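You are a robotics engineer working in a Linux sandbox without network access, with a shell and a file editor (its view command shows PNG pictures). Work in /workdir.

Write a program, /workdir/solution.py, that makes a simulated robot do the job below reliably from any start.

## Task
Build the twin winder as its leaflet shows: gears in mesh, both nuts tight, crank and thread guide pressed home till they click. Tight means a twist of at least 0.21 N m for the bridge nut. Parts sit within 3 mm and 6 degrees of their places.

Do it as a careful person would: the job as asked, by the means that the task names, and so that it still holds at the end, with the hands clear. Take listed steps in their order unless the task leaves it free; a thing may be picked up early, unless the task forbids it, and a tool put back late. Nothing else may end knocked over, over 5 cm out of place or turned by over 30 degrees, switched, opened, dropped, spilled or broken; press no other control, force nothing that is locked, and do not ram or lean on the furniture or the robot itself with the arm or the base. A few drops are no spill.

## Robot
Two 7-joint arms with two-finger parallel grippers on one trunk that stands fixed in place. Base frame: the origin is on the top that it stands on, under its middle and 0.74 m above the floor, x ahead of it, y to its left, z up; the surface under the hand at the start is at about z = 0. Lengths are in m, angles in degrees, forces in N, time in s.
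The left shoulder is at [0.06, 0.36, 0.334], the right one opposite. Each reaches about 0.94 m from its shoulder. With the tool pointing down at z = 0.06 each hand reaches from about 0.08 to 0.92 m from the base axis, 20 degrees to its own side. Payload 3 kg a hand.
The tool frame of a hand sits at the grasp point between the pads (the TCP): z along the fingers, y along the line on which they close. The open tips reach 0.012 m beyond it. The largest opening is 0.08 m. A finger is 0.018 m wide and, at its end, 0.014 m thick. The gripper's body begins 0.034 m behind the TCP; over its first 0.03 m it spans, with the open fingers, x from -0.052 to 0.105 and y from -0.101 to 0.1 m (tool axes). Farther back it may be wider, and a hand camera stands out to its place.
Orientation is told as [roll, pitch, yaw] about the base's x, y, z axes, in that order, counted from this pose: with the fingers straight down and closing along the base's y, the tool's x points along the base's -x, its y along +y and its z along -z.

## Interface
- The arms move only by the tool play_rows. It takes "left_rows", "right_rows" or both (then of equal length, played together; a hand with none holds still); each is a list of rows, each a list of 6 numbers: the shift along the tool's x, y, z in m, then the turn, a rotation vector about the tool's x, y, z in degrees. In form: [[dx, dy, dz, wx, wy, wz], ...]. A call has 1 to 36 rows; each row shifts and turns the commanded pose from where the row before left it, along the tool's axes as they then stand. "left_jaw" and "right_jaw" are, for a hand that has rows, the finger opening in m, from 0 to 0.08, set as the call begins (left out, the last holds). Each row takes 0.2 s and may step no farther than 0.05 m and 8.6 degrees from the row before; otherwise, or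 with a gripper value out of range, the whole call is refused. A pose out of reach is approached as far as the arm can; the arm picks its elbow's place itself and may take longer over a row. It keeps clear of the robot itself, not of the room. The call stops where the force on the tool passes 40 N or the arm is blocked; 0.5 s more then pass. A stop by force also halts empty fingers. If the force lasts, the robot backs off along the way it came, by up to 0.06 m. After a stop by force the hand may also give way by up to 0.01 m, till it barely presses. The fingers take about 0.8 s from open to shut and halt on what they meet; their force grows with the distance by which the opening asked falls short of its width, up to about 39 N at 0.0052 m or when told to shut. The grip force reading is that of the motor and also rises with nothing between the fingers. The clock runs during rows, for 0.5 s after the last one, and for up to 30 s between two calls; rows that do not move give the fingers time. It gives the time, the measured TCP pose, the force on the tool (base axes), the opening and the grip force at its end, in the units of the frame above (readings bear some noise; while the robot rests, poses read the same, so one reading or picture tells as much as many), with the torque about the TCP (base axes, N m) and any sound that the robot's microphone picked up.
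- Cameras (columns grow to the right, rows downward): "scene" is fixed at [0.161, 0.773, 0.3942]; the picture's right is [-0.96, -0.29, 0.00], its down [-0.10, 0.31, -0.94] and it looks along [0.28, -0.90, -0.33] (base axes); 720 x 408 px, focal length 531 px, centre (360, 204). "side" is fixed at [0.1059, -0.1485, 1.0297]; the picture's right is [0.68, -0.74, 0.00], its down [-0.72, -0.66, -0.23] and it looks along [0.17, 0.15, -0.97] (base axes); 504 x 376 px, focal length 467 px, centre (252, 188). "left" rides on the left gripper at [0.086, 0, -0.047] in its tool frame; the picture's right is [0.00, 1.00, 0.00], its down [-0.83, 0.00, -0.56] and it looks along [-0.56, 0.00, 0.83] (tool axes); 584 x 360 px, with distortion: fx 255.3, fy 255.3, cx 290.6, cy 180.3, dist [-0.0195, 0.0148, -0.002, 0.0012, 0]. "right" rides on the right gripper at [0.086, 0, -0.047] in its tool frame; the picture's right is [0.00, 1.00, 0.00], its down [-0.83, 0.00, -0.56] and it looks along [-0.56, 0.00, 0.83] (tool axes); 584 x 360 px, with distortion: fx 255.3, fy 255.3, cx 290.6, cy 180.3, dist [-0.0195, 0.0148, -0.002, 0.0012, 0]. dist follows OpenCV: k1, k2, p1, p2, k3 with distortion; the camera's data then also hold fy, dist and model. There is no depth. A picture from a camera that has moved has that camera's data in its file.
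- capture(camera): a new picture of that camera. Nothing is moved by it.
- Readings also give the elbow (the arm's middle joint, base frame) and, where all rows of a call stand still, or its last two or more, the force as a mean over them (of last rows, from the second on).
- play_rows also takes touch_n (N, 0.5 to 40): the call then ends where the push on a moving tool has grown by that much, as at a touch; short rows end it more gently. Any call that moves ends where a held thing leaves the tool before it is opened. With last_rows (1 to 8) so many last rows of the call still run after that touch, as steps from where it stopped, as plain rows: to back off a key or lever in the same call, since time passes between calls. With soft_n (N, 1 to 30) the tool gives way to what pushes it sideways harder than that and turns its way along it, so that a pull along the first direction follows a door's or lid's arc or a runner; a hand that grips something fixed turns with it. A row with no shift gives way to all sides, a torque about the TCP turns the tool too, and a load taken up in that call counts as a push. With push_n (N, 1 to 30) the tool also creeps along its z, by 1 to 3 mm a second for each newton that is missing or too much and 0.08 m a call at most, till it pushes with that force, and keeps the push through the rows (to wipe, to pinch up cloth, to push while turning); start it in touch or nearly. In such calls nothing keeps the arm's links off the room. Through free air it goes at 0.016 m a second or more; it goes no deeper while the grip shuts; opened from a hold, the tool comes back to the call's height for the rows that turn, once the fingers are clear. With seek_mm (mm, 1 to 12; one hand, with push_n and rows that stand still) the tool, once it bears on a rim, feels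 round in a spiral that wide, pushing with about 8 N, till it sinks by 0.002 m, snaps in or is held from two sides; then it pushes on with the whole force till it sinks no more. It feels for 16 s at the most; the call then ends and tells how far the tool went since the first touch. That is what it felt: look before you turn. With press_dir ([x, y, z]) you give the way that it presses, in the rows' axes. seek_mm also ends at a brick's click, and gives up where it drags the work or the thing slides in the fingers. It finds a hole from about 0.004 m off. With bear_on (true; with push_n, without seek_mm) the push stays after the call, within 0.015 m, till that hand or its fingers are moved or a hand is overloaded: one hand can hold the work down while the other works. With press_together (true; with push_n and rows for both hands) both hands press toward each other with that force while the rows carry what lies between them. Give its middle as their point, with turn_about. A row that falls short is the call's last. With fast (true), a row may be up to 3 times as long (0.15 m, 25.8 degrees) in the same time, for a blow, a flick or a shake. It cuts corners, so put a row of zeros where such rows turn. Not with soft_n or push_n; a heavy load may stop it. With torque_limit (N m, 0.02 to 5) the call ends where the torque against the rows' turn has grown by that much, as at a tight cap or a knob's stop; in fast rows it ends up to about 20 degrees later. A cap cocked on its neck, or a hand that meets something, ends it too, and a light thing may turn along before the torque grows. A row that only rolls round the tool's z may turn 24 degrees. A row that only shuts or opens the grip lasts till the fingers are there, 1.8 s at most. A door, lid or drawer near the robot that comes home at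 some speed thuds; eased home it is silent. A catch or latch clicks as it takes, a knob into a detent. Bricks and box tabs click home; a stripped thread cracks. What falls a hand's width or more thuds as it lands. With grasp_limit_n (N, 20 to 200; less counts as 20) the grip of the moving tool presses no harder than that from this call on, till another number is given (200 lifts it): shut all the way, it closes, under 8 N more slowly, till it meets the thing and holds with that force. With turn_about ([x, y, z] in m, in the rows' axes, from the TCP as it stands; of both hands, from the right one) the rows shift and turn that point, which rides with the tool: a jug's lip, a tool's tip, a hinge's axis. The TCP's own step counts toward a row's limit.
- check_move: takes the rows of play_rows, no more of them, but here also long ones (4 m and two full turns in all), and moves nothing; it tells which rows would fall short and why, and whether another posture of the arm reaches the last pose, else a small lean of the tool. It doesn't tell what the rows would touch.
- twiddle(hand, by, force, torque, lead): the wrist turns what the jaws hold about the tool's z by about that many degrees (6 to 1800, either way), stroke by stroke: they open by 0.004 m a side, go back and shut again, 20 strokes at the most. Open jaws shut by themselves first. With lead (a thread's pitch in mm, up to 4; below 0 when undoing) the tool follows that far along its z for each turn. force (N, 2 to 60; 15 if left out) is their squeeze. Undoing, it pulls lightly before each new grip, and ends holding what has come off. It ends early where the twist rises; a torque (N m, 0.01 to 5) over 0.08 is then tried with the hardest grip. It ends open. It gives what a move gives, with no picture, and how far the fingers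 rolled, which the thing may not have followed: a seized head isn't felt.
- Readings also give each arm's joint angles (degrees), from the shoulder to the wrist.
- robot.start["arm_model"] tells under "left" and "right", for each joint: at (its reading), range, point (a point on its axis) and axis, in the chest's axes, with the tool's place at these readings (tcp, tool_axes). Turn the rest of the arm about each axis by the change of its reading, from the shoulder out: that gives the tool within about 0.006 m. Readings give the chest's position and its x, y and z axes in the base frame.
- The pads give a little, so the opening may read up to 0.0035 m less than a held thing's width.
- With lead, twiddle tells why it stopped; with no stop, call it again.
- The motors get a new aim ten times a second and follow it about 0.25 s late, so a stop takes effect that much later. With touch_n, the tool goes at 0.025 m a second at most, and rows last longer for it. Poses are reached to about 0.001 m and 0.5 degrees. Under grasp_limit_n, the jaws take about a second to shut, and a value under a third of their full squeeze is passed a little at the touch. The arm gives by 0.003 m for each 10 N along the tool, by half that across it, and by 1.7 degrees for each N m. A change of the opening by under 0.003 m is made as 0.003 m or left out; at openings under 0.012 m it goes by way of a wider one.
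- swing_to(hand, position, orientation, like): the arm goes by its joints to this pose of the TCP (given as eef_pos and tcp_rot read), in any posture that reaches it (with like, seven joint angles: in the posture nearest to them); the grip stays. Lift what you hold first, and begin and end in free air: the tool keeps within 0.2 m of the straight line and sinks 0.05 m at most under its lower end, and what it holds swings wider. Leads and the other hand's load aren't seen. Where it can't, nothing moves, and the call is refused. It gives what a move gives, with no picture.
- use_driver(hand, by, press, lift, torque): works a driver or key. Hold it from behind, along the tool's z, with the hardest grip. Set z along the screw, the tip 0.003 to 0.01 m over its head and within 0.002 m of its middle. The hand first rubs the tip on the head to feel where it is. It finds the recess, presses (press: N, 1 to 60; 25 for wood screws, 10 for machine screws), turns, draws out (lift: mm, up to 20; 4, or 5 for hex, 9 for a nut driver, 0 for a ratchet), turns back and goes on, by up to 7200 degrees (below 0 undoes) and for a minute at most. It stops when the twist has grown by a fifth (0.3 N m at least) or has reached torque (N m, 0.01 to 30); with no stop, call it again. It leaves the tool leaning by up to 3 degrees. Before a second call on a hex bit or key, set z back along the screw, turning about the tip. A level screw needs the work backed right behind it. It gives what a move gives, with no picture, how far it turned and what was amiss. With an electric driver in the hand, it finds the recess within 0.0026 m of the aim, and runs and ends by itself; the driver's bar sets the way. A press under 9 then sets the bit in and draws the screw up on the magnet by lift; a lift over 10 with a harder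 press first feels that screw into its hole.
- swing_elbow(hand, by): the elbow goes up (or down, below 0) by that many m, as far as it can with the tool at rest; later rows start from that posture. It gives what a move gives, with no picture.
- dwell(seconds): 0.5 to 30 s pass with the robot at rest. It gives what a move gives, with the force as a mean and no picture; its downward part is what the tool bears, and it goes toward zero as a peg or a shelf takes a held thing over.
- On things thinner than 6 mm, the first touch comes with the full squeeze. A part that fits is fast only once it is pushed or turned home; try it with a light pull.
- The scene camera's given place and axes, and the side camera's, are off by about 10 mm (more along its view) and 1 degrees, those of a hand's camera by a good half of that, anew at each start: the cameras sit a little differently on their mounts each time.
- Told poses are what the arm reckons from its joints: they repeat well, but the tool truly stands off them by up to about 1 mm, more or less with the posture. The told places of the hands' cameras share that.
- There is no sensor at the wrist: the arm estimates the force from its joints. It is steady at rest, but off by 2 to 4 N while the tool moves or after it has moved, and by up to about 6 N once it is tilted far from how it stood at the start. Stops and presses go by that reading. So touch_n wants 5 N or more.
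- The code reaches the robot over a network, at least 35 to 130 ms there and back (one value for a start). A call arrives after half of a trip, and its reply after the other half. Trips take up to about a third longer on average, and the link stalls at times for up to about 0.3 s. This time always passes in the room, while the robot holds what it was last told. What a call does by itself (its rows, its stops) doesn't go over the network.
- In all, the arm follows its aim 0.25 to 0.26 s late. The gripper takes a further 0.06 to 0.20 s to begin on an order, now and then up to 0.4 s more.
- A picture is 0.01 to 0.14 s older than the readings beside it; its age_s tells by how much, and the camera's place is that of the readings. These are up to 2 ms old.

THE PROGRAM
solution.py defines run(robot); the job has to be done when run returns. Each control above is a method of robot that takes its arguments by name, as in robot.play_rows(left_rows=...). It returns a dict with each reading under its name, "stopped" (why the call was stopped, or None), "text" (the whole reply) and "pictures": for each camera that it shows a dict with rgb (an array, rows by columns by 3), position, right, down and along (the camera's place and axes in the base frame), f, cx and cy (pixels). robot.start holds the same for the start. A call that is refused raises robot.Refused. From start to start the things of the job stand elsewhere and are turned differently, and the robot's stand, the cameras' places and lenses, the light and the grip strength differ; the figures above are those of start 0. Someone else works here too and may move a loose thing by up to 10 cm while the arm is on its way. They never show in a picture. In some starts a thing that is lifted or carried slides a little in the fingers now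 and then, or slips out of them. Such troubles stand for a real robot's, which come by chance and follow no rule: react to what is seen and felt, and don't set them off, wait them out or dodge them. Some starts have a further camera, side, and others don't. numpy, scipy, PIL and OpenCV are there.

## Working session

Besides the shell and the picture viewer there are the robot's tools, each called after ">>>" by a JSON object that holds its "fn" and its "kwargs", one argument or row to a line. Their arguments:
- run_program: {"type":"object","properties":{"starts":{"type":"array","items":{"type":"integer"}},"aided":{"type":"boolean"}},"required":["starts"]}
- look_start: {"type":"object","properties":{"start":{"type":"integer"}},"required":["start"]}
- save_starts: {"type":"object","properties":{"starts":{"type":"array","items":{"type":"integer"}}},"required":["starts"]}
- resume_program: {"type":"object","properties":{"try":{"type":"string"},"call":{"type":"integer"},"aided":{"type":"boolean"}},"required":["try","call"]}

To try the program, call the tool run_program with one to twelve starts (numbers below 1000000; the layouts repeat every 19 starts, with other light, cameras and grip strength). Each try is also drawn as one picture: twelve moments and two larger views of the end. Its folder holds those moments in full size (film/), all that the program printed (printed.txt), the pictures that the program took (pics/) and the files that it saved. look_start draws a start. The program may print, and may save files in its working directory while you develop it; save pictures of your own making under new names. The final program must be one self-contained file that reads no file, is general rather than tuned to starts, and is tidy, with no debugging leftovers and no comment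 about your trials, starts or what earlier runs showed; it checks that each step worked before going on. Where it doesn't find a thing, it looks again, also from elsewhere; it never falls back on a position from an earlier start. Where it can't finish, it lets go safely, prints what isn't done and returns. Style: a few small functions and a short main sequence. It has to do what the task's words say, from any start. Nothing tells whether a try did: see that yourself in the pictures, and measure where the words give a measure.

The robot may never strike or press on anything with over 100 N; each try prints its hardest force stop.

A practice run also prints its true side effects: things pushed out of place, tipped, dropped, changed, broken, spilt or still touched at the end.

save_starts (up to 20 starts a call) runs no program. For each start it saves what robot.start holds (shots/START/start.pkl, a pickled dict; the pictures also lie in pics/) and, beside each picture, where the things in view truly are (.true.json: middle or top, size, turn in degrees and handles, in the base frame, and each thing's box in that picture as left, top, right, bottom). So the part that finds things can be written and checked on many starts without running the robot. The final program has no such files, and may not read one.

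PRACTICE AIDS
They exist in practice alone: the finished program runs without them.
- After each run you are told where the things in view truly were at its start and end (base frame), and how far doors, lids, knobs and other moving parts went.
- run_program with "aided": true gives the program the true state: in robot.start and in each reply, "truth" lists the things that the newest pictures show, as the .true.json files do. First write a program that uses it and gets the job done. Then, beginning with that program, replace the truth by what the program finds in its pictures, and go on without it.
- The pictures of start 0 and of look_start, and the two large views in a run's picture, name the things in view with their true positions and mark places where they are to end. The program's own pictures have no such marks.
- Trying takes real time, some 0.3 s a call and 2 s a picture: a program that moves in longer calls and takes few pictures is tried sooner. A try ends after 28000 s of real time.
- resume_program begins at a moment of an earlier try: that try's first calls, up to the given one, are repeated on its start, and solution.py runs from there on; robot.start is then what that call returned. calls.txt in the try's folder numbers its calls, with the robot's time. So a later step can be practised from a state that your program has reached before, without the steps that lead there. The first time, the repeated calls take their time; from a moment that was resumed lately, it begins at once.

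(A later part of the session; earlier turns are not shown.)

```bash
cd /workdir && cat src/g_*.py src/h_*.py src/i_*.py
```

```text
# ---------------------------------------------------------------- driving one arm

REST = np.array([0, -8, 0, 143, 0, 50, 0])
# Bends of shoulder, elbow and wrist that hold the hand high over the table.
RAISED = ((-14, 129, 65), (12, 103, 65), (-30, 148, 55), (-25, 105, 75), (-45, 160, 55))


class Setback(Exception):
    """A step did not work out as planned."""


class Arm:
    """An arm's readings and moves. `aim` is the pose last commanded, `load` the part in its fingers."""

    def __init__(self, robot, side, cameras):
        self.robot, self.side = robot, side
        self.mount_error, self.told_error, self.heard = np.eye(4), np.eye(4), ""
        self.palette = self.load = self.in_hand = self.grasp = self.other = None
        self.knocks = 0
        chest = shift(*np.multiply(robot.start["chest position"], 1000))
        chest[:3, :3] = Rotation.from_matrix(np.transpose(robot.start["chest axes"])).as_matrix()
        self.chain = Chain(robot.start["arm_model"][side], chest)
        self.outward = np.sign(self.chain.foot[1, 3])
        rests = np.array([[bearing * self.outward * round(self.chain.axes[0, 2]), *REST[1:]]
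                          for bearing in range(30, 160, 4)])
        hands = hand_at(self.chain.tools(rests), 80)
        room = np.minimum(self.chain.own_room(rests, cameras), clearance(hands, cameras, 25.0))
        self.rests = rests[room > room.max() - 1]
        self.read(robot.start)

    def read(self, reply, aim=None):
        """Takes in a call's readings, and tells whether the call ran to its end."""
        self.reply, self.joints = reply, np.array(reply[f"{self.side}_joint angles"])
        self.gap = reply[f"{self.side}_finger_gap"] * 1000
        self.tool = shift(*np.multiply(reply[f"{self.side}_eef_pos"], 1000))
        self.tool[:3, :3] = Rotation.from_euler("xyz", reply[f"{self.side}_tcp_rot"], degrees=True).as_matrix()
        self.tool = self.told_error @ self.tool @ FLIP
        self.heard += str(reply.get("heard", ""))
        ended = not reply["stopped"] and "out of reach" not in reply["text"]
        self.aim = aim if ended and aim is not None else self.tool
        return ended

    def stopped_by(self, *causes):
        return any(cause in str(self.reply["stopped"]) for cause in causes)

    def lag(self):
        """What to add to an aim to make up for how far the tool falls short of it."""
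        return self.aim @ inv(self.tool)

    def turned(self, angle):
        """The tool's pose after a turn about the load's axis."""
        return self.tool @ self.in_hand @ turn(z=angle) @ inv(self.in_hand)

    def hand(self):
        return hand_at(self.tool, self.gap)

    def parked(self):
        return self.tool[1, 3] * self.outward > 480 and abs(self.joints - REST)[1:].max() < 10

    def rest(self, work=np.eye(4)):
        """A posture out of the other arm's way. Where that works near this shoulder, it faces right away."""
        x, y = (self.chain.foot - work)[:2, 3]
        if np.hypot(x, y) > 280 and self.parked():
            return self.joints
        bearing = 70 if np.hypot(x, y) > 280 else np.clip(np.degrees(np.arctan2(y * self.outward, x)) % 360, 70, 158)
        return min(self.rests, key=lambda joints: abs(abs(joints[0]) - bearing))

    def move(self, *targets, step=11.0, jaw=None, wait=0, **options):
        """Goes from pose to pose, by at most `step` a row, then waits so many rows. Tells whether it arrived."""
        rows = []
        for start, end in itertools.pairwise([self.aim, *targets]):
            way = inv(start) @ end
            count = int(max(norm(way[:3, 3]) / step, norm(rotvec(way)) / min(8, 2 * step))) + 1
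            spin = rotvec(way) / count
            rows += [[*(turn(*-i * spin)[:3, :3] @ way[:3, 3] / count / 1000), *spin] for i in range(count)]
        rows = np.r_[rows, np.zeros((wait, 6))].tolist()
        if jaw is not None:
            options[f"{self.side}_jaw"] = float(np.clip(jaw, 0, 80)) / 1000
        if "push_n" in options:
            options["press_dir"] = (-self.aim[2, :3]).tolist()
        for at in range(0, len(rows), 36):
            reply = self.robot.play_rows(**{f"{self.side}_rows": rows[at:at + 36]}, **options)
            if not self.read(reply, None if "push_n" in options else targets[-1]):
                return False
        return True

    def swing(self, joints):
        """Goes to the posture by the joints, or else by rows along the same way. Tells whether it arrived."""
        tools = self.chain.tools(np.linspace(self.joints, joints, 13))
        angles = Rotation.from_matrix((tools[-1] @ FLIP)[:3, :3]).as_euler("xyz", degrees=True)
        try:
            reply = self.robot.swing_to(hand=self.side, position=(tools[-1, :3, 3] / 1000).tolist(),
                                        orientation=angles.tolist(), like=joints.tolist())
            self.read(reply, self.told_error @ tools[-1])
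        except self.robot.Refused:
            self.move(*self.told_error @ tools[1:]); log("  by rows", joints.round(), self.joints)
        if self.stopped_by("force", "blocked"):
            self.knocks += 1
            raise Setback(f"the {self.side} arm met something on its way")
        return norm((self.tool - tools[-1])[:3] * [50, 50, 50, 1]) < 8

    def view(self):
        view = View(self.robot.capture(camera=self.side)["pictures"][self.side], self)
        view.screens.append((fingers(round(self.gap)), self.tool))
        return view

# ---------------------------------------------------------------- the bench: what stands where, and how to get about


class Bench:
    """Both arms and all that is known about the things in front of them."""

    def __init__(self, robot):
        self.cameras = [(FIXED_CAMERA, shift(*np.multiply(picture["position"], 1000)))
                        for name, picture in robot.start["pictures"].items() if name not in SIDES]
        self.robot, self.arms = robot, [Arm(robot, side, self.cameras) for side in SIDES]
        self.arms[0].other, self.arms[1].other = self.arms[::-1]
        self.plate, self.parts = None, [Part(*step) for step in STEPS]

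    def clicked(self):
        return any(sound in arm.heard for sound in ("click", "snap") for arm in self.arms)

    def furniture(self):
        room = [(TABLE, np.eye(4)), *((BEYOND, shift(y=y)) for y in (1150, -1150)), *self.cameras, *self.tall_things()]
        return room if self.plate is None else [*room, (CLOTH, self.plate), (CORNER, self.plate)]

    def tall_things(self):
        body = [(TRUNK, np.eye(4)), *((FOOT, arm.chain.foot) for arm in self.arms)]
        return body if self.plate is None else [*body, (LEAFLET, self.plate @ LEAFLET_POSE)]

    def things(self, *but):
        kit = [] if self.plate is None else [(shape, self.plate) for shape in (MAT, HOLDERS, PLATE)]
        return kit + [(part.shape, part.pose) for part in self.parts if part.pose is not None and part not in but]

    def around(self, point, radius, *but):
        """What stands on the table or the mat within that radius of the point."""
        return [(shape, pose) for shape, pose in self.things(*but)[1:] + self.tall_things()
                if shape.distance(apply(inv(pose), point[None]))[0] < radius]

    def ground(self, points):
        """The height of the table, the mat or a holder under each point."""
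        x, y, _ = np.moveaxis(apply(inv(self.plate), points), -1, 0)
        return np.max([high[2] * ((x > low[0]) & (x < high[0]) & (y > low[1]) & (y < high[1]))
                       for shape in (MAT, HOLDERS) for low, high in zip(shape.low, shape.high)], 0)

    def room(self, arm, joints, other_joints):
        return np.minimum(arm.chain.own_room(joints, self.furniture()),
                          arm.chain.shared_room(joints, arm.other.chain, np.atleast_2d(other_joints)))

    def postures(self, arm, paths, other_joints):
        """For each path of tool poses: how awkward it is at best, and the posture at its start."""
        seeds = arm.chain.seeds(paths[:, -1])
        chosen, costs = [seeds.reshape(-1, 7)], []
        for poses in np.repeat(paths, seeds.shape[1], 0).swapaxes(0, 1)[::-1]:
            joints, reached = arm.chain.solve(poses, chosen[-1], *((9, 0) if costs else (22, 0.15)))
            room = self.room(arm, joints, other_joints)
            strain = (10 / arm.chain.margin(joints).min(1)) ** 2 + (10 / np.maximum(room, 1)) ** 2
            costs.append(np.where(reached & (room > 2), strain + abs(joints[:, [2, 4]]).sum(1) / 100, np.inf))
            chosen.append(joints)
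        costs = np.max(costs, 0).reshape(seeds.shape[:2])
        best = np.arange(len(paths)), costs.argmin(1)
        return costs[best], chosen[-1].reshape(seeds.shape)[best]

    def gaps(self, arm, joints):
        """How much room the arm and its load have to spare in each of the postures."""
        tools = arm.chain.tools(joints)
        moving = hand_at(tools, arm.gap) + ([(arm.load.shape, tools @ arm.in_hand)] if arm.load else [])
        standing = [*self.furniture(), (TABLE, shift(z=80)), *self.things(arm.load), *arm.other.hand()]
        return np.minimum(self.room(arm, joints, arm.other.joints), clearance(moving, standing) - 5)

    def is_free(self, arm, start, end, slack=0.0):
        """Whether the arm has room all the way between two postures, once it has left a tight start."""
        count = 10 + int(abs(end - start).max() / 5)
        gaps = self.gaps(arm, np.linspace(start, end, count, endpoint=False))
        return (gaps + slack > np.minimum(0, gaps[0] - 2 + np.arange(count))).all()

    def routes(self, arm, goal):
        """The free ways to a posture: straight or by raised ones, and else by scattered ones over the table."""
        straight = np.linspace(arm.joints, goal, 5)
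        tools = arm.chain.tools(straight)
        tools[:, 2, 3] = 330
        raised = [[joints[0] + joints[2], lean, 0, elbow, 0, wrist, joints[6]] for lean, elbow, wrist in RAISED
                  for joints in (*straight[::2], straight[2] * (np.arange(7) == 6))]
        yield from self.routes_by(arm, np.r_[arm.chain.solve(tools, straight, 6)[0], raised], goal)
        scattered = np.random.default_rng(0).normal(np.tile(straight[::2], (200, 1)), 25)
        scattered = np.clip(scattered, *(arm.chain.range + [8, -8]).T)
        tools = arm.chain.tools(scattered)
        over_table = (tools[:, 0, 3] > -100) & (tools[:, 2, 3] < 520) & (tilt_of(tools) > 80)
        yield from self.routes_by(arm, scattered[over_table], goal)

    def routes_by(self, arm, postures, goal):
        """The free ways to a posture by up to two of these, the shortest first."""
        stops = np.vstack([arm.joints, postures[self.gaps(arm, postures) > 3], goal])
        is_free = functools.cache(lambda start, end: self.is_free(arm, stops[start], stops[end]))
        routes = [[0, *by, -1] for count in range(3) for by in itertools.permutations(range(1, len(stops) - 1), count)]
        for route in sorted(routes, key=lambda route: (norm(np.diff(stops[route], axis=0), axis=1) + 50).sum()):
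            if all(is_free(*leg) for leg in sorted(itertools.pairwise(route), key=min)):
                yield np.vstack([arm.chain.stages(*leg) for leg in itertools.pairwise(stops[route])])

    def follow(self, arm, route):
        """Tells whether the arm got to the route's end. It may stray into other postures, so each leg is checked."""
        return all(self.is_free(arm, arm.joints, stop, slack=3) and arm.swing(stop) for stop in route)

    def travel(self, arm, joints):
        for choice in (1, 1, 2, 4):
            routes = list(itertools.islice(self.routes(arm, joints), choice))
            if abs(joints - arm.joints).max() < 1 or routes and self.follow(arm, routes[-1]):
                return
            log("NOWAY", arm.side, len(routes), arm.joints.round(), joints.round(), arm.other.joints.round())
        raise Setback(f"the {arm.side} arm found no way")

    def park(self, arm, work=np.eye(4)):
        """Clears the arm away from the place of work, after the other one if that stands in its way."""
        if next(self.routes(arm, arm.rest(work)), None) is None:
            self.travel(arm.other, arm.other.rest())
        self.travel(arm, arm.rest(work))

    def send(self, arm, joints, work):
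        self.park(arm.other, work)
        self.travel(arm, joints)

    def view(self, arm):
        view = arm.view()
        view.screens += self.tall_things() + arm.other.hand()
        return view

    def look(self, arm, point, distance, bearing, slant=34):
        """A view of the point, as nearly as can be towards that bearing and at that slant from straight down."""
        offsets = np.array(list(itertools.product(range(-180, 180, 20), (0, -15, 15), (0, 40, 100))))
        tools = np.array([shift(*point) @ turn(z=bearing + yaw) @ turn(y=34 - slant + pitch) @ FLIP
                          @ shift(*-CAMERA_AT - (distance + more) * CAMERA_ALONG) for yaw, pitch, more in offsets])
        standing = [*self.furniture(), (TABLE, shift(z=PARTS_TOP)), *arm.other.hand()]
        free = clearance(hand_at(tools, arm.gap), standing, 20) >= 20
        costs, joints = self.postures(arm, tools[:, None], arm.other.joints)
        costs = np.where(free, costs + norm(offsets / [40, 20, 60], axis=1), np.inf)
        if costs.min() == np.inf:
            raise Setback(f"the {arm.side} arm cannot look there")
        self.travel(arm, joints[costs.argmin()])
        return self.view(arm)

# ---------------------------------------------------------------- finding the plate and the parts


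def blue_patch(view):
    """The mask of the largest blue area."""
    red, _, blue = cv2.split(view.log)
    blueness = blue - red - np.median(blue - red)
    mask = ndimage.binary_opening(blueness > 0.6 * np.percentile(blueness, 99), iterations=2)
    labels, _ = ndimage.label(mask)
    return ndimage.binary_fill_holes(labels == np.bincount(labels[mask], minlength=2)[1:].argmax() + 1)


def rough_plate(view):
    """Where the blue patch puts the plate, or None if it has not the plate's size."""
    points = view.on_level(np.argwhere(blue_patch(view).T), PLATE_TOP)
    centre, sides, angle = cv2.minAreaRect(points[:, :2].astype(np.float32))
    if np.allclose(sorted(sides), (120, 240), atol=40):
        return shift(*centre) @ turn(z=wrapped(angle + 90 * (sides[0] > sides[1]), 180))
    return None


def find_plate(bench):
    for (x, y), arm in itertools.product(((330, 0), (330, 200), (500, 0), (500, 200)), bench.arms):
        bench.park(arm.other)
        bench.plate = rough_plate(bench.look(arm, (x, y * arm.outward, 0), 450, -60 * arm.outward))
        if bench.plate is not None:
            return
    raise Setback("the base plate is not to be seen")


def mat_colour(views, plate):
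    points = np.array([(x, y, MAT_TOP) for x in range(-135, 150, 20) for y in range(-340, 350, 20)])
    points = apply(plate, points[HOLDERS.distance(points) > 15])
    colours = [sample(view.log, view.project(points)[None])[0][view.shows(points)] for view in views]
    return np.median(np.vstack(colours), 0)


def calibrate(bench, arm):
    """Learns from views of the plate how the arm's camera sits on its mount and how it shows colours."""
    def plate_as_seen(x, view):
        return view.told @ inv(view.told @ nudge(x[:6])) @ level @ nudge(x[6:])

    looks = ((-170, 250, 34), (-140, 230, 10), (-110, 330, 58), (-80, 240, 34), (-50, 230, 8), (-10, 320, 55),
             (25, 230, 12), (70, 250, 34))
    views = [bench.look(arm, bench.plate[:3, 3], distance, bearing * arm.outward, slant)
             for bearing, distance, slant in looks]
    level = shift(*bench.plate[:2, 3]) @ turn(z=yaw_of(bench.plate))
    patches = [view.blurred(np.dstack(3 * [blue_patch(view)]).astype(np.float32))
               for view in views if view.pose[2, 2] > -0.92]
    spread = [5, 5, 15, 0.7, 0.7, 0.7, 20, 20, 1.5, 0.05, 0.05, 3]
    found = fit(PLATE, patches, plate_as_seen, spread, [40, 30, 20, 12, 8])
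    found = fit(PLATE, views, plate_as_seen, spread, [10, 8, 6, 5, 4, 3, 3, 2, 2, 2], start=found)
    seen = level @ nudge(found[6:])
    if arm.other.palette is None:
        bench.plate = shift(*seen[:2, 3]) @ turn(z=yaw_of(seen))
    arm.mount_error, arm.told_error = nudge(found[:6]), shift(*(bench.plate - seen)[:3, 3])
    arm.palette = palette_for(mat_colour(views, bench.plate))
    arm.read(arm.reply)
    for view in views:
        view.correct(arm)
    return views


def tour(bench, arm):
    """Views of the table from all round, as far as this arm gives them."""
    views = []
    for x, y, bearing in ((-130, -100, -150), (-170, -250, -130), (60, -250, -70), (100, 0, -30), (110, 250, 10),
                          (20, 330, 90), (-60, 400, 170), (-150, 200, -170), (-60, 170, -100)):
        point = (bench.plate[0, 3] + x, bench.plate[1, 3] / 2 + y * arm.outward - 30, 0)
        with contextlib.suppress(Setback):
            views.append(bench.look(arm, point, 310, bearing * arm.outward))
    return views


def middle_of(shape, pose):
    return apply(pose, shape.middle[None])[0]


def refit(shape, pose, views, reaches, screens):
    pivot = shift(*middle_of(shape, pose))
    spread = [4, 4, 0.3, 0.1, 0.1, 10] if tilt_of(pose) % 179 < 1.1 else [4, 4, 3, 15, 15, 15]
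    found = fit(shape, views, lambda x, _: pivot @ nudge(x) @ inv(pivot) @ pose, spread, reaches, screens)
    return pivot @ nudge(found) @ inv(pivot) @ pose


def settle(shape, pose, views, screens):
    """A resting part's pose, refined on the pictures' edges, after its likeness."""
    if others := [pose @ turn(z=angle) for angle in shape.near_misses]:
        pose = max(pose, *others, key=lambda other: likeness(shape, other, views[:3], screens))
    pose = refit(shape, pose, views, [3, 2.5, 2, 1.5], screens)
    return likeness(shape, pose, views, screens), pose


def shake_down(shape, pose, views, screens, tries):
    """The best pose that the part settles to from this one and from some near it."""
    random, blurred = np.random.default_rng(0), [view.blurred() for view in views]
    best = settle(shape, pose, views, screens)
    for shake in random.normal(0, [2, 2, 1, 12, 12, 20], (tries, 6)) * (np.arange(tries) > 0)[:, None]:
        pivot = shift(*apply(best[1], shape.centre)[0])
        pose = refit(shape.toothless, pivot @ nudge(shake) @ inv(pivot) @ best[1], blurred, [10, 8, 6, 4], screens)
        best = max(best, settle(shape, pose, views, screens), key=first)
        if not 0.35 < best[0] < 0.7:
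            break
    return best


def turns_at(shape, tilt):
    """Sets of ways in which the shape may lie at this tilt, each set going once round the vertical."""
    yaws = range(0, 360 if tilt % 180 or shape.period > 90 else 1, 15 if shape.size < 100 else 4)
    rolls = range(0, 360 if tilt % 180 and shape.period > 90 else 1, 90)
    return [np.array([turn(z=yaw) @ turn(y=tilt) @ turn(z=roll) for yaw in yaws]) for roll in rolls]


def upturned(shape, pose, cloud):
    """The poses, none or one, in which a round part would rest with its wheel there but its ends swapped."""
    pose = pose @ shift(*shape.centre[0]) @ FLIP @ shift(*-shape.centre[0])
    rise = cloud.rise(apply(pose, shape.rims[:, :3]))
    return [shift(z=rise) @ pose] if abs(rise) < 6 and shape.period < 360 and not shape.reversible else []


def sightings(bench, shape, cloud, views, tilts):
    """For each lump of its paint that nothing known explains: how well the shape fits there, and its pose."""
    for place in cloud.lumps(shape.paints[0], min(shape.radius[0], 25)):
        close, known = closest_views(views, place, 6), bench.around(place, 70)
        astray = MAT.distance(apply(inv(bench.plate), place[None]))[0] > 160 or place[2] > 72
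        if astray or len(close) < 2 or bench.around(place, 2):
            continue
        guesses = [cloud.best_pose(shape, place, turns) for tilt in tilts for turns in turns_at(shape, tilt)]
        found = []
        for _, pose in sorted((guess for guess in guesses if guess[0] > 0.22), key=first)[-4:]:
            offsets = 1.5 * flat_grid(4 + int(min(shape.radius[0], 30) / 3.5))
            offsets[:, 2] = cloud.rise(apply(pose, shape.rims[:, :3]) + offsets[:, None])
            smooth = close if shape.toothless is shape else map(View.blurred, close)
            pose = best_shift(shape.toothless, pose, smooth, offsets, known)
            found += [shake_down(shape, start, close, known, 1 + 7 * any(tilts))
                      for start in (pose, *upturned(shape, pose, cloud))]
        if found:
            yield max(found, key=first)


def is_vacant(bench, shape, pose):
    return clearance([(shape, pose[None])], bench.things()[3:])[0] > -3 and not bench.around(middle_of(shape, pose), 0)


def recognise(bench, views):
    """Finds the parts whose poses are not known: those that stand upright first, as most do."""
    cloud, found = PaintCloud(views, bench.ground), []
    for tilts, least in (([0], 0.6), ([25, 45, 70, 90, 105, 120, 145, 180], 0.48)):
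        for shape in dict.fromkeys(part.shape for part in bench.parts if part.pose is None):
            found += [(*sighting, shape) for sighting in sightings(bench, shape, cloud, views, tilts)]
        for score, pose, shape in sorted(found, key=first, reverse=True):
            missing = [part for part in bench.parts if part.pose is None and part.shape is shape]
            if missing and score > least and is_vacant(bench, shape, pose):
                missing[0].pose = pose; missing[0].score = score
    return found


def survey(bench):
    find_plate(bench)
    views = []
    for arm in bench.arms:
        bench.park(arm.other)
        views += calibrate(bench, arm) + tour(bench, arm)
    bar = next(part for part in bench.parts if part.kind == "bar")
    sleepers = bench.plate @ shift(125, 0, 19)
    score, pose = settle(bar.shape, sleepers, closest_views(views, sleepers[:3, 3], 6), [])
    bar.pose = pose if score > 0.6 else None
    recognise(bench, views)
    return views


def follow_mat(bench, views):
    """If the views show the plate elsewhere, takes it that the mat has moved there with all that stands on it."""
    views = closest_views(views, bench.plate[:3, 3], 6)
    plate = best_shift(PLATE, bench.plate, map(View.blurred, views), 4 * flat_grid(26))
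    plate = refit(PLATE, plate, views, [12, 8, 5, 3, 2, 2], [])
    here, there = (likeness(PLATE, pose, views) for pose in (bench.plate, plate))
    log("  mat", round(here, 2), round(there, 2), P(inv(bench.plate) @ plate))
    if there > max(here + 0.12, 0.3) and norm((plate - bench.plate)[:2, 3]) > 4:
        plate = shift(*plate[:2, 3]) @ turn(z=yaw_of(plate))
        for part in bench.parts:
            if part.pose is not None and bench.ground(part.pose[None, :3, 3])[0]:
                part.pose = plate @ inv(bench.plate) @ part.pose
        bench.plate = plate


def look_round(bench, point):
    """Views of the point from all sides, by the arm that is at work or else by the other."""
    views = []
    for arm in sorted(bench.arms, key=Arm.parked):
        if len(views) < 4:
            bench.park(arm.other, shift(*point))
            for bearing in range(-160, 180, 60):
                with contextlib.suppress(Setback):
                    views.append(bench.look(arm, point, 250, bearing * arm.outward, 28))
    return views
```

```bash
cd /workdir && cat src/j_*.py src/k_*.py
```

```text
# ---------------------------------------------------------------- choosing how to hold a part and where to take it

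HOVER, STANDOFF = 175, 38
# How far the pads may lie above a hold, beside it and askew: in a firm grip, and in one just fit to shift a part.
FIRM = ((0, 0, 0), (2.7, 0, 0), (5, 0, 0), (6.5, 0, 0))
SCANT = tuple(itertools.product((1, 5, 8.5, 11.5), (0, -5, 5, -10, 10), (0, -7, 7)))
# Frames whose y axes are the ways in which the fingers may close on a part.
ROUND = [turn(z=spin) for spin in range(0, 360, 15)]
ENDS = [turn(x=90), turn(x=-90)]
ALONG_X = [turn(z=90), turn(z=-90)]
# Where a part can be held: the pads' middle, the width there and the ways to close. The first is best to seat it.
HOLDS = {"bush": [(0, 0, 18, 16, ROUND), (0, 0, 0, 16, ROUND), (0, 0, 9, 18, ENDS)],
         "big gear": [(0, 0, 49, 8, ROUND), (0, 0, 62, 8, ROUND), (0, 0, 20, 61, ROUND), (0, 0, 3, 8, ROUND)],
         "spindle gear": [(0, 0, 36, 15, ROUND), (0, 0, 48, 8, ROUND), (0, 0, 15, 26, ROUND), (0, 0, 3, 8, ROUND)],
         "idler gear": [(0, 0, 36, 15, ROUND), (0, 0, 49, 8, ROUND), (0, 0, 19, 38, ROUND), (0, 0, 3, 8, ROUND)],
         "spacer": [(0, 0, 27, 18, ROUND), (0, 0, 5, 18, ROUND), (0, 0, 16, 32, ENDS)],
         "bar": [(0, y, 7, 32, [turn(y=roll) @ way for roll in (0, -13, 13, -17, 17, -22, 22) for way in ALONG_X])
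                 for y in (-20, 20, -25, 25, -15, 15, -10, 10, -30, 30, 0)],
         "nut": [(0, 0, 13, 29.4, ROUND), (0, 0, 5, 29.4, ROUND), (0, 0, 7, 14, ENDS)],
         "guide": [(0, 0, 43.5, 18, ROUND), (0, 0, 52, 18, ROUND), (0, 0, 17, 10, ROUND), (0, 0, 1, 10, ROUND),
                   (0, 0, 26, 52, ENDS)],
         "crank": [(0, 0, 10.5, 20, ROUND), (13.7, 0, 11, 47.3, ALONG_X), (30, 0, 21, 14.6, ROUND),
                   (31, 0, 13.5, 27, ENDS), (0, 0, 5.5, 11, ENDS)],
         **{f"{colour} reel": [(0, 0, 38, 31, ROUND), (0, 0, 10, 31, ROUND), (0, 0, 24, 48, ENDS)]
            for colour in COLOURS},
         **{f"{colour} bobbin": [(0, 0, 11, 25, ROUND), (0, 0, 2, 25, ROUND), (0, 0, 6.5, 13, ENDS)]
            for colour in COLOURS}}


@dataclass(eq=False)
class Grasp:
    """The tool's pose in the part's frame, the width held, the opening to come in with and the hold's rank."""
    tool: np.ndarray
    width: float
    opening: float = 0.0
    cost: float = 0.0
    rank: int = 0

    def alike(self, part):
        """A key shared by the grasps that differ only by a turn of a round part."""
        return (self.width, *self.tool[2].round(1)) if part.shape.period < 90 else self


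def hovering(tools):
    tools = tools.copy()
    tools[..., 2, 3] = np.maximum(tools[..., 2, 3], HOVER)
    return tools


def spun(pose, period=15.0):
    """The pose, turned all the way round the vertical through it."""
    pivot = shift(*pose[:3, 3])
    return np.array([pivot @ turn(z=spin) for spin in np.arange(0, 359, period)]) @ inv(pivot) @ pose


def slant_cost(tools):
    return ((180 - tilt_of(tools)) / 35) ** 2 + (3 * tools[..., 2, 1]) ** 2


def tightness(bench, tools, opening, *but):
    """How awkward it is for the hand to be at each of the poses, for lack of room."""
    room, raised = clearance(hand_at(np.r_[tools, shift(z=5) @ tools], opening),
                             bench.things(*but) + bench.furniture(), 6.0).reshape(2, -1)
    return np.where(np.minimum(room, raised) > 0.8, (6 - raised) ** 2 / 10, np.inf)


def strain(bench, arm, tools, standoff=0):
    """How awkward it is for the arm to come down to each of the poses, and its postures above them."""
    paths = np.stack([hovering(tools @ shift(z=-standoff)), tools], 1)
    costs, joints = bench.postures(arm, paths, arm.other.rest(tools[0]))
    return np.where(clearance([(PALM, paths[:, 0])], bench.tall_things()) > 1, costs, np.inf), joints


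def bite(shape, grips, width):
    """The area over which the shape meets the pad that has less of it."""
    pads = [flat_grid(4)[:, [0, 2, 1]] * 2 + [0, side * (width / 2 - 2), 3] for side in (1, -1)]
    return 4 * np.min([(shape.distance(apply(grips, pad)) < 0).sum(1) for pad in pads], 0)


def grips_on(part, pose, hold, count=500, offsets=FIRM):
    """The best ways to take that hold of the part from above while it has this pose, and their costs."""
    (*point, width, ways), up = hold, pose[2, :3]
    ways = turn(z=np.degrees(np.arctan2(up[1], up[0])) * (ways is ROUND)) @ ways
    turns = np.vstack([ways @ turn(y=lean) @ FLIP @ shift(z=-3) for lean in np.arange(-180, 180, 7.5)])
    turns = turns[(tilt_of(pose @ turns) > 125) & (slant_cost(pose @ turns) < 3.5)]
    grips = np.vstack([shift(*point + rise * up) @ turns @ shift(aside) @ turn(x=skew)
                       for rise, aside, skew in offsets])
    area = bite(part.shape, grips, width)
    off = np.repeat(norm(offsets, axis=1), len(turns))
    costs = np.minimum((off / 5.5) ** 4, off / 2) + (35 / (area + 1)) ** 2 + slant_cost(pose @ grips)
    costs[(area < 24) | (clearance(hand_at(grips, width + 5), [(part.shape, np.eye(4))], 1.0) < 0.5)] = np.inf
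    order = np.argsort(costs)[:min(np.isfinite(costs).sum(), count)]
    return grips[order], costs[order]


def grasps_of(bench, part, count, offsets=FIRM):
    """Those of the best so many grasps of each hold for which there is room round the part."""
    for rank, hold in enumerate(HOLDS[part.kind]):
        grips, costs = grips_on(part, part.pose, hold, count, offsets)
        for at in range(0, len(grips), 100):
            some, width = slice(at, at + 100), hold[3]
            poses = part.pose @ np.r_[grips[some], grips[some] @ shift(z=-STANDOFF)]
            wide, narrow = (tightness(bench, poses, width + spare, part).reshape(2, -1).max(0) + costs[some] + 7 / spare
                            for spare in (14, 7))
            yield from (Grasp(grip, width, width + (14 if a < b else 7), min(a, b), rank)
                        for grip, a, b in zip(grips[some], wide, narrow) if b < np.inf)


class Landing:
    """Setting a part down in one of some poses, which differ by level shifts and turns only."""

    def __init__(self, bench, part, poses, costs=0.0, on_seat=False):
        self.bench, self.part, self.poses, self.costs, self.on_seat = bench, part, poses, costs, on_seat
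        self.known = {}

    def rough_cost(self, grasp):
        slant = slant_cost(self.poses[0] @ grasp.tool)
        return slant * max(4, 2.5 * slant) + 1.5 * min(grasp.rank, 2) ** 2 if self.on_seat else slant + 14

    def cost(self, arm, grasp):
        key = arm, grasp.alike(self.part) if self.on_seat else grasp
            self.known[key] = self.plan(arm, grasp)[0]

    def plan(self, arm, grasp):
        """The cost of the best pose for the part so held, that pose and the arm's posture above it."""
        tools = self.poses @ grasp.tool
        costs = self.costs + tightness(self.bench, shift(z=1) @ tools, grasp.width + 7, self.part)
        others = [] if self.on_seat else self.bench.things(self.part)
        room = clearance([(self.part.shape, shift(z=4) @ self.poses)], others)
        free = np.flatnonzero((costs < np.inf) & (room > 2))
        if not len(free):
            return np.inf, None, None
        strains, joints = strain(self.bench, arm, tools[free])
        best = np.argmin(costs[free] + strains)
        return costs[free[best]] + strains[best], self.poses[free[best]], joints[best]


class Handover:
    """Passing a part to the other hand, which takes it from the top for a landing."""

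    def __init__(self, landing):
        self.landing, self.part, self.known = landing, landing.part, {}
        hold = HOLDS[self.part.kind][0]
        self.grips, costs = grips_on(self.part, landing.poses[0], hold)
        self.takes = [Grasp(grip, hold[3], hold[3] + 10, cost) for grip, cost in zip(self.grips, costs)]
        self.costs = costs + [landing.rough_cost(take) for take in self.takes]

    def rough_cost(self, grasp):
        """The giving hand has to leave the top free."""
        top = inv(grasp.tool) @ self.grips[0]
        return 2 + 20 * max(0, top[2, 2] - 0.2) + 0.3 * max(0, 22 - norm(top[:3, 3]))

    def cost(self, arm, grasp):
        key = arm, grasp.alike(self.part)
            self.known[key] = min([cost for cost, _ in self.choices(arm, grasp, 2)], default=np.inf)

    def choices(self, arm, grasp, count):
        """The best grasps for the other hand, after their costs."""
        path = np.vstack([self.grips @ shift(z=-back) for back in (0, 25)])
        giver = hand_at(grasp.tool, grasp.width + 7) + hand_at(grasp.tool @ shift(z=-20), grasp.width + 7)
        room = clearance(hand_at(path, self.takes[0].opening), giver, 9.0).reshape(2, -1).min(0)
        room = np.minimum(room, clearance(hand_at(self.grips, self.takes[0].width)[1:], giver, 9.0))
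        costs = np.where(room > 3, self.costs + (9 - room) ** 2 / 20, np.inf)
        return [(costs[i] + self.landing.cost(arm.other, self.takes[i]), self.takes[i])
                for i in np.argsort(costs)[:count] if costs[i] < np.inf]

    def plan(self, arm, grasp):
        """The cost of the best meeting, the other hand's grasp, and both arms' postures before it closes in."""
        meetings = [(cost + effort, take, *postures) for cost, take in self.choices(arm, grasp, 8)
                    for effort, *postures in [plan_meeting(self.landing.bench, arm, grasp.tool, take.tool)]]
        return min(meetings, key=first, default=(np.inf, None, None, None))


def plan_meeting(bench, arm, giving, taking):
    """How awkward it is for the hands to meet over the plate, each from its own side, and the arms' postures."""
    across = unit(taking[:3, 2] - giving[:3, 2]) * arm.outward
    between = shift(*giving[:3, 3])
    between[:3, :3] = Rotation.align_vectors([across], [[0, 1, 0]])[0].as_matrix()
    poses = np.array([shift(bench.plate[0, 3], 0, 215) @ turn(z=yaw) @ turn(y=roll) @ inv(between)
                      for yaw in (0, -25, 25) for roll in range(0, 360, 20)])
    standing = [*bench.furniture(), (TABLE, shift(z=PARTS_TOP))]
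    poses = poses[clearance(hand_at(poses @ giving, 60) + hand_at(poses @ taking, 60), standing, 20.0) >= 20]
    if not len(poses):
        return np.inf, None, None
    paths = poses[:, None] @ taking @ [shift(z=-2 * STANDOFF), np.eye(4)]
    (mine, joints), (theirs, other_joints) = (bench.postures(hand, path, hand.other.rest())
                                              for hand, path in ((arm, poses[:, None] @ giving), (arm.other, paths)))
    closest, _ = arm.other.chain.solve(paths[:, 1], other_joints, 6)
    costs = np.where(arm.chain.shared_room(joints, arm.other.chain, closest) > 3, mine + theirs, np.inf)
    return costs.min(), joints[costs.argmin()], other_joints[costs.argmin()]


def seat_landings(bench, part, seat):
    """The part on its seat, in all the ways that look the same."""
    ends = [np.eye(4)] + part.shape.reversible * [shift(*part.shape.middle) @ FLIP @ shift(*-part.shape.middle)]
    return [Landing(bench, part, spun(seat, part.shape.period or 15) @ end, on_seat=True) for end in ends]


def mat_landings(bench, part, pose):
    """The part, resting as in this pose, on the roomiest spot of the mat on either side of the plate."""
    resting = shift(*-middle_of(part.shape, pose)[:2], MAT_TOP - apply(pose, part.shape.rims[:, :3])[:, 2].min()) @ pose
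    for side in (1, -1):
        spots = apply(bench.plate, np.mgrid[-110:100:15, :320:15, 22:23].reshape(3, -1).T * [1, side, 1])
        room = np.min([shape.distance(apply(inv(at), spots)) for shape, at in bench.things(part)[1:]], 0)
        spot = spots[np.argmax(np.minimum(room, 70) - abs(spots[:, 1]) / 50 - abs(spots[:, 0] - 330) / 8)]
        poses = spun(shift(*spot[:2])) @ resting
        yield Landing(bench, part, poses, 8.0 * (norm((poses - pose)[:, :3, 2:] * [100, 1], axis=(1, 2)) < 70))


def repetition(part, arm, grasp):
    """The cost of taking hold much as in a try that came to nothing."""
    ways = [inv(tool) @ part.pose @ grasp.tool for hand, tool in part.tried if hand is arm]
    return sum(max(0, 4 - norm(rotvec(way)) / 15) for way in ways if norm(way[:3, 3]) < 20)


def best_pick(bench, part, goals, count, offsets=FIRM):
    """The cost, arm, grasp and first posture of the best way to bring the part to one of the goals, and that goal."""
    options = sorted(((grasp.cost + goal.rough_cost(grasp), grasp, goal)
                      for grasp in grasps_of(bench, part, count, offsets) for goal in goals), key=first)
    best, efforts = (45,), {}
    while options and options[0][0] + 1 < best[0]:
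        batch, options = options[:40], options[40:]
        if new := [grasp for _, grasp, _ in batch if grasp not in efforts]:
            tools = part.pose @ np.array([grasp.tool for grasp in new])
            efforts.update(zip(new, zip(*(zip(*strain(bench, arm, tools, STANDOFF)) for arm in bench.arms))))
        plans = [(cost + effort + 0.5 * arm.parked() + repetition(part, arm, grasp), arm, grasp, joints, goal)
                 for cost, grasp, goal in batch for arm, (effort, joints) in zip(bench.arms, efforts[grasp])]
        for cost, arm, grasp, joints, goal in sorted(plans, key=first):
            if cost + 0.3 < best[0] and len(goal.known) < count / 10:
                best = min(best, (cost + goal.cost(arm, grasp), arm, grasp, joints, goal), key=first)
    return best


def plan_pick(bench, part, seat):
    """The next move: of the part to its seat or to a handier place, or else of a neighbour out of its way."""
    landings = seat_landings(bench, part, seat)
    goals = [*landings, *map(Handover, landings), *mat_landings(bench, part, part.pose)]
    cost, *plan = best_pick(bench, part, goals, 400)
    if cost > 8:
        cost, *plan = best_pick(bench, part, goals, 1500)
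    loose = [(norm((other.pose - part.pose)[:3, 3]), other)
             for other in bench.parts if not other.fitted and other.pose is not None]
    for distance, other in sorted(loose, key=first):
        if not plan and distance < 100:
            goals = [*mat_landings(bench, other, other.pose)]
            part, (cost, *plan) = other, best_pick(bench, other, goals, *((1000, FIRM) if distance else (10000, SCANT)))
    best=(cost,*plan); plan and log("plan", part.kind, part.pose[:3,3].round(), int(tilt_of(part.pose)), 'air' if isinstance(best[4], Handover) else 'seat' if best[4].on_seat else 'mat', 0, round(best[0], 1), best[1].side, 'slant', int(180-tilt_of(part.pose@best[2].tool)), int(180-tilt_of(getattr(best[4],'landing',best[4]).poses[0]@best[2].tool)), 'at', best[2].tool[:3,3].round(), int(best[2].opening), best[3].astype(int))
    return (part, *plan) if plan else None

# ---------------------------------------------------------------- getting a part into the hand


def locate(bench, part, views):
    """Refines the part's pose in new views, and forgets it if they don't show the part there."""
    screens = bench.around(part.pose[:3, 3], 120, part)
    guesses = [part.pose, best_shift(part.shape, part.pose, views, 1.5 * flat_grid(7), screens)]
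    score, pose = max((settle(part.shape, guess, views, screens) for guess in guesses), key=first)
    log("  locate", round(score, 2), middle_of(part.shape, pose) - middle_of(part.shape, part.pose), rotvec(inv(part.pose) @ pose))
    shot(bench, views[-1], [(part.shape, pose)], screens)
    lenient = len(part.tried) > 2 or any(arm.load for arm in bench.arms)
    part.last_seen, part.pose = part.pose, pose if score > (0.35 if lenient else 0.5) else None
    if part.pose is None:
        raise Setback(f"the {part.kind} is not where it was")


def check_hold(arm):
    part = arm.load
    if arm.gap < 2.5:
        arm.load = None
        part.lose(arm.tool)
    if arm.gap < arm.grasp.width - 4.5:
        raise Setback(f"the {part.kind} has slipped")


def take(bench, arm, part, grasp, views=()):
    """From some way off: looks, comes in and closes the fingers on the part."""
    views = [*views, bench.view(arm)]
    arm.move(part.pose @ grasp.tool @ shift(z=-STANDOFF), jaw=grasp.opening)
    locate(bench, part, [*views, bench.view(arm)])
    tool = part.pose @ grasp.tool
    if norm(rotvec(inv(arm.tool) @ tool)) > 25:
        raise Setback(f"the {part.kind} lies another way round")
    if clearance(hand_at(tool[None], grasp.opening), bench.things(part) + arm.other.hand())[0] < -1.5:
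        raise Setback(f"there is no room for the fingers at the {part.kind}")
    arm.move(tool @ shift(z=8 - STANDOFF), tool, step=5, touch_n=9)
    if norm((arm.tool - tool)[:3, 3]) > 3:
        part.pose = None
        raise Setback(f"the fingers did not get round the {part.kind}")
    arm.move(arm.aim, jaw=0, wait=2)
    if not -4.5 < arm.gap - grasp.width < 4.5:
        arm.move(arm.aim, jaw=grasp.opening, wait=2)
        part.lose(tool)
        raise Setback(f"the fingers did not close on the {part.kind}")
    arm.load, arm.grasp, arm.in_hand = part, grasp, inv(arm.tool) @ part.pose


def withdraw(arm):
    back = arm.tool @ shift(z=-55)
    arm.move(back, hovering(back), step=20)


def release(arm):
    arm.load = None
    arm.move(arm.aim, jaw=arm.grasp.width + 7)
    withdraw(arm)


def sight_load(arm, view, felt=False):
    """Learns how the part sits in the fingers. One view tells its height poorly, so a height that was felt stays."""
    def slid(x, _=None):
        return arm.tool @ nudge(x) @ arm.in_hand

    def sunk(depth):
        start = np.r_[-depth * arm.tool[2, :3], 0, 0, 0]
        x = start + fit(shape, [view], lambda x, _: slid(start + x), [3, 3, 3, 1, 3, 3], [6, 4, 3, 2, 2])
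        return likeness(shape, slid(x), [view]) - 0.05 * bool(depth), x

    shape = arm.load.shape
    keep(arm, view)
    if arm.load.kind == "guide":  # It swings easily between the pads, and its bare tip hardly shows.
        found = fit(shape, [view], slid, [3, 3, 0.2, 0.5, 8, 3], [4, 3, 2, 2, 2, 2])
    else:
        _, found = max(map(sunk, (0, -3, 3) if felt else (0, 3, 6)), key=first)
        log("  free", found)
        if felt or found[2] < 1:
            found = fit(shape, [view], slid, [3, 3, 0.1, 0.5, 2, 3], [3, 2, 2], start=found)
    arm.in_hand = nudge(found) @ arm.in_hand
    log("  hand", found, round(likeness(shape, arm.tool @ arm.in_hand, [view]), 2))


def hand_over(bench, giver, handover):
    part, taker = giver.load, giver.other
    sight_load(giver, bench.view(giver))
    cost, grasp, giving, taking = handover.plan(giver, Grasp(inv(giver.in_hand), giver.grasp.width))
    if cost == np.inf:
        raise Setback(f"the {part.kind} cannot be handed over")
    bench.travel(giver, giving)
    check_hold(giver)
    part.pose = giver.tool @ giver.in_hand
    bench.travel(taker, taking)
    take(bench, taker, part, grasp, [bench.view(giver)])
    release(giver)
    bench.park(giver)
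    part.pose = None


def carry(bench, arm, landing):
    """Takes the load to above the landing, and tells the pose that it is to have there."""
    cost, pose, joints = landing.plan(arm, arm.grasp)
    if cost == np.inf:
        raise Setback(f"there is no room to set the {arm.load.kind} down")
    bench.send(arm, joints, pose)
    return pose


def set_down(bench, arm, landing):
    part = arm.load
    tool = carry(bench, arm, landing) @ inv(arm.in_hand)
    arm.move(shift(z=45) @ tool)
    arm.move(shift(z=-5) @ tool, step=3, touch_n=5)
    if (arm.tool - tool)[2, 3] > 25:
        raise Setback(f"the {part.kind} did not get down to the mat")
    part.lose(arm.tool)
    release(arm)
    recognise(bench, look_round(bench, part.last_seen[:3, 3]))


def come_over(bench, tools, opening):
    """Brings a hand to a little above the handiest of these poses. Tells the arm and that pose."""
    cramped = tightness(bench, shift(z=4) @ tools, opening + 3)
    cost, arm, tool, joints = min(((cost + effort + 2 * arm.parked(), arm, tool, joints) for arm in bench.arms
                                   for cost, tool, effort, joints in zip(cramped, tools, *strain(bench, arm, tools))),
                                  key=first)
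    if cost == np.inf:
        raise Setback("neither hand gets over the place")
    bench.send(arm, joints, tool)
    arm.move(shift(z=14) @ tool, jaw=opening)
    return arm, tool


def shove(bench, part):
    """Slides a part that no hand gets round a little way, to where there is more room."""
    middle, points = middle_of(part.shape, part.pose), apply(part.pose, part.shape.rims[:, :3])
    ways = spun(shift(*middle[:2], points[:, 2].min() + 15) @ turn(z=yaw_of(bench.plate)), 90)
    ends = [(part.shape, ways @ shift(16, 0, 4) @ inv(ways) @ part.pose)]
    room = clearance(ends, bench.tall_things(), 80.0) + 20 * clearance(ends, bench.things(part), 2.0)
    for way in ways[np.argsort(-room)[:3]]:
        behind = way @ shift(apply(inv(way), points)[:, 0].min() - 13)
        tools = np.vstack([behind @ turn(y=lean) @ spun(FLIP, 180) for lean in (0, 12, 24)])
        with contextlib.suppress(Setback):
            arm, tool = come_over(bench, tools, part.shape.size / 2)
            arm.move(tool, shift(*20 * way[:3, 0]) @ tool, step=3, touch_n=9)
            withdraw(arm)
            break
    part.lose(part.pose)


def pick(bench, part, seat):
    """Gets the part, or what is in its way, into a hand. Tells which arm has it and for what landing."""
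    plan = plan_pick(bench, part, seat)
    if plan is None:
        shove(bench, part)
        raise Setback(f"no hand gets round the {part.kind}")
    part, arm, grasp, joints, goal = plan
    part.tried.append((arm, part.pose @ grasp.tool))
    bench.send(arm, joints, part.pose)
    take(bench, arm, part, grasp)
    part.pose = None
    arm.move(hovering(arm.aim), step=20)
    check_hold(arm)
    if isinstance(goal, Handover):
        hand_over(bench, arm, goal)
        return arm.other, goal.landing
    return arm, goal


def recover(bench):
    """Brings the hands clear and lays down what they hold."""
    for arm in sorted(bench.arms, key=lambda arm: arm.load is not None):
        if arm.load:
            arm.load.pose = None
            arm.move(hovering(arm.tool), step=10)
            upright, as_held = (min(mat_landings(bench, arm.load, pose), key=lambda spot: spot.cost(arm, arm.grasp))
                                for pose in (np.eye(4), FLIP @ inv(arm.grasp.tool)))
            set_down(bench, arm, upright if upright.cost(arm, arm.grasp) < np.inf else as_held)
        elif arm.tool[2, 3] < HOVER - 10 or norm((arm.tool - arm.other.tool)[:3, 3]) < 100:
            withdraw(arm)
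```

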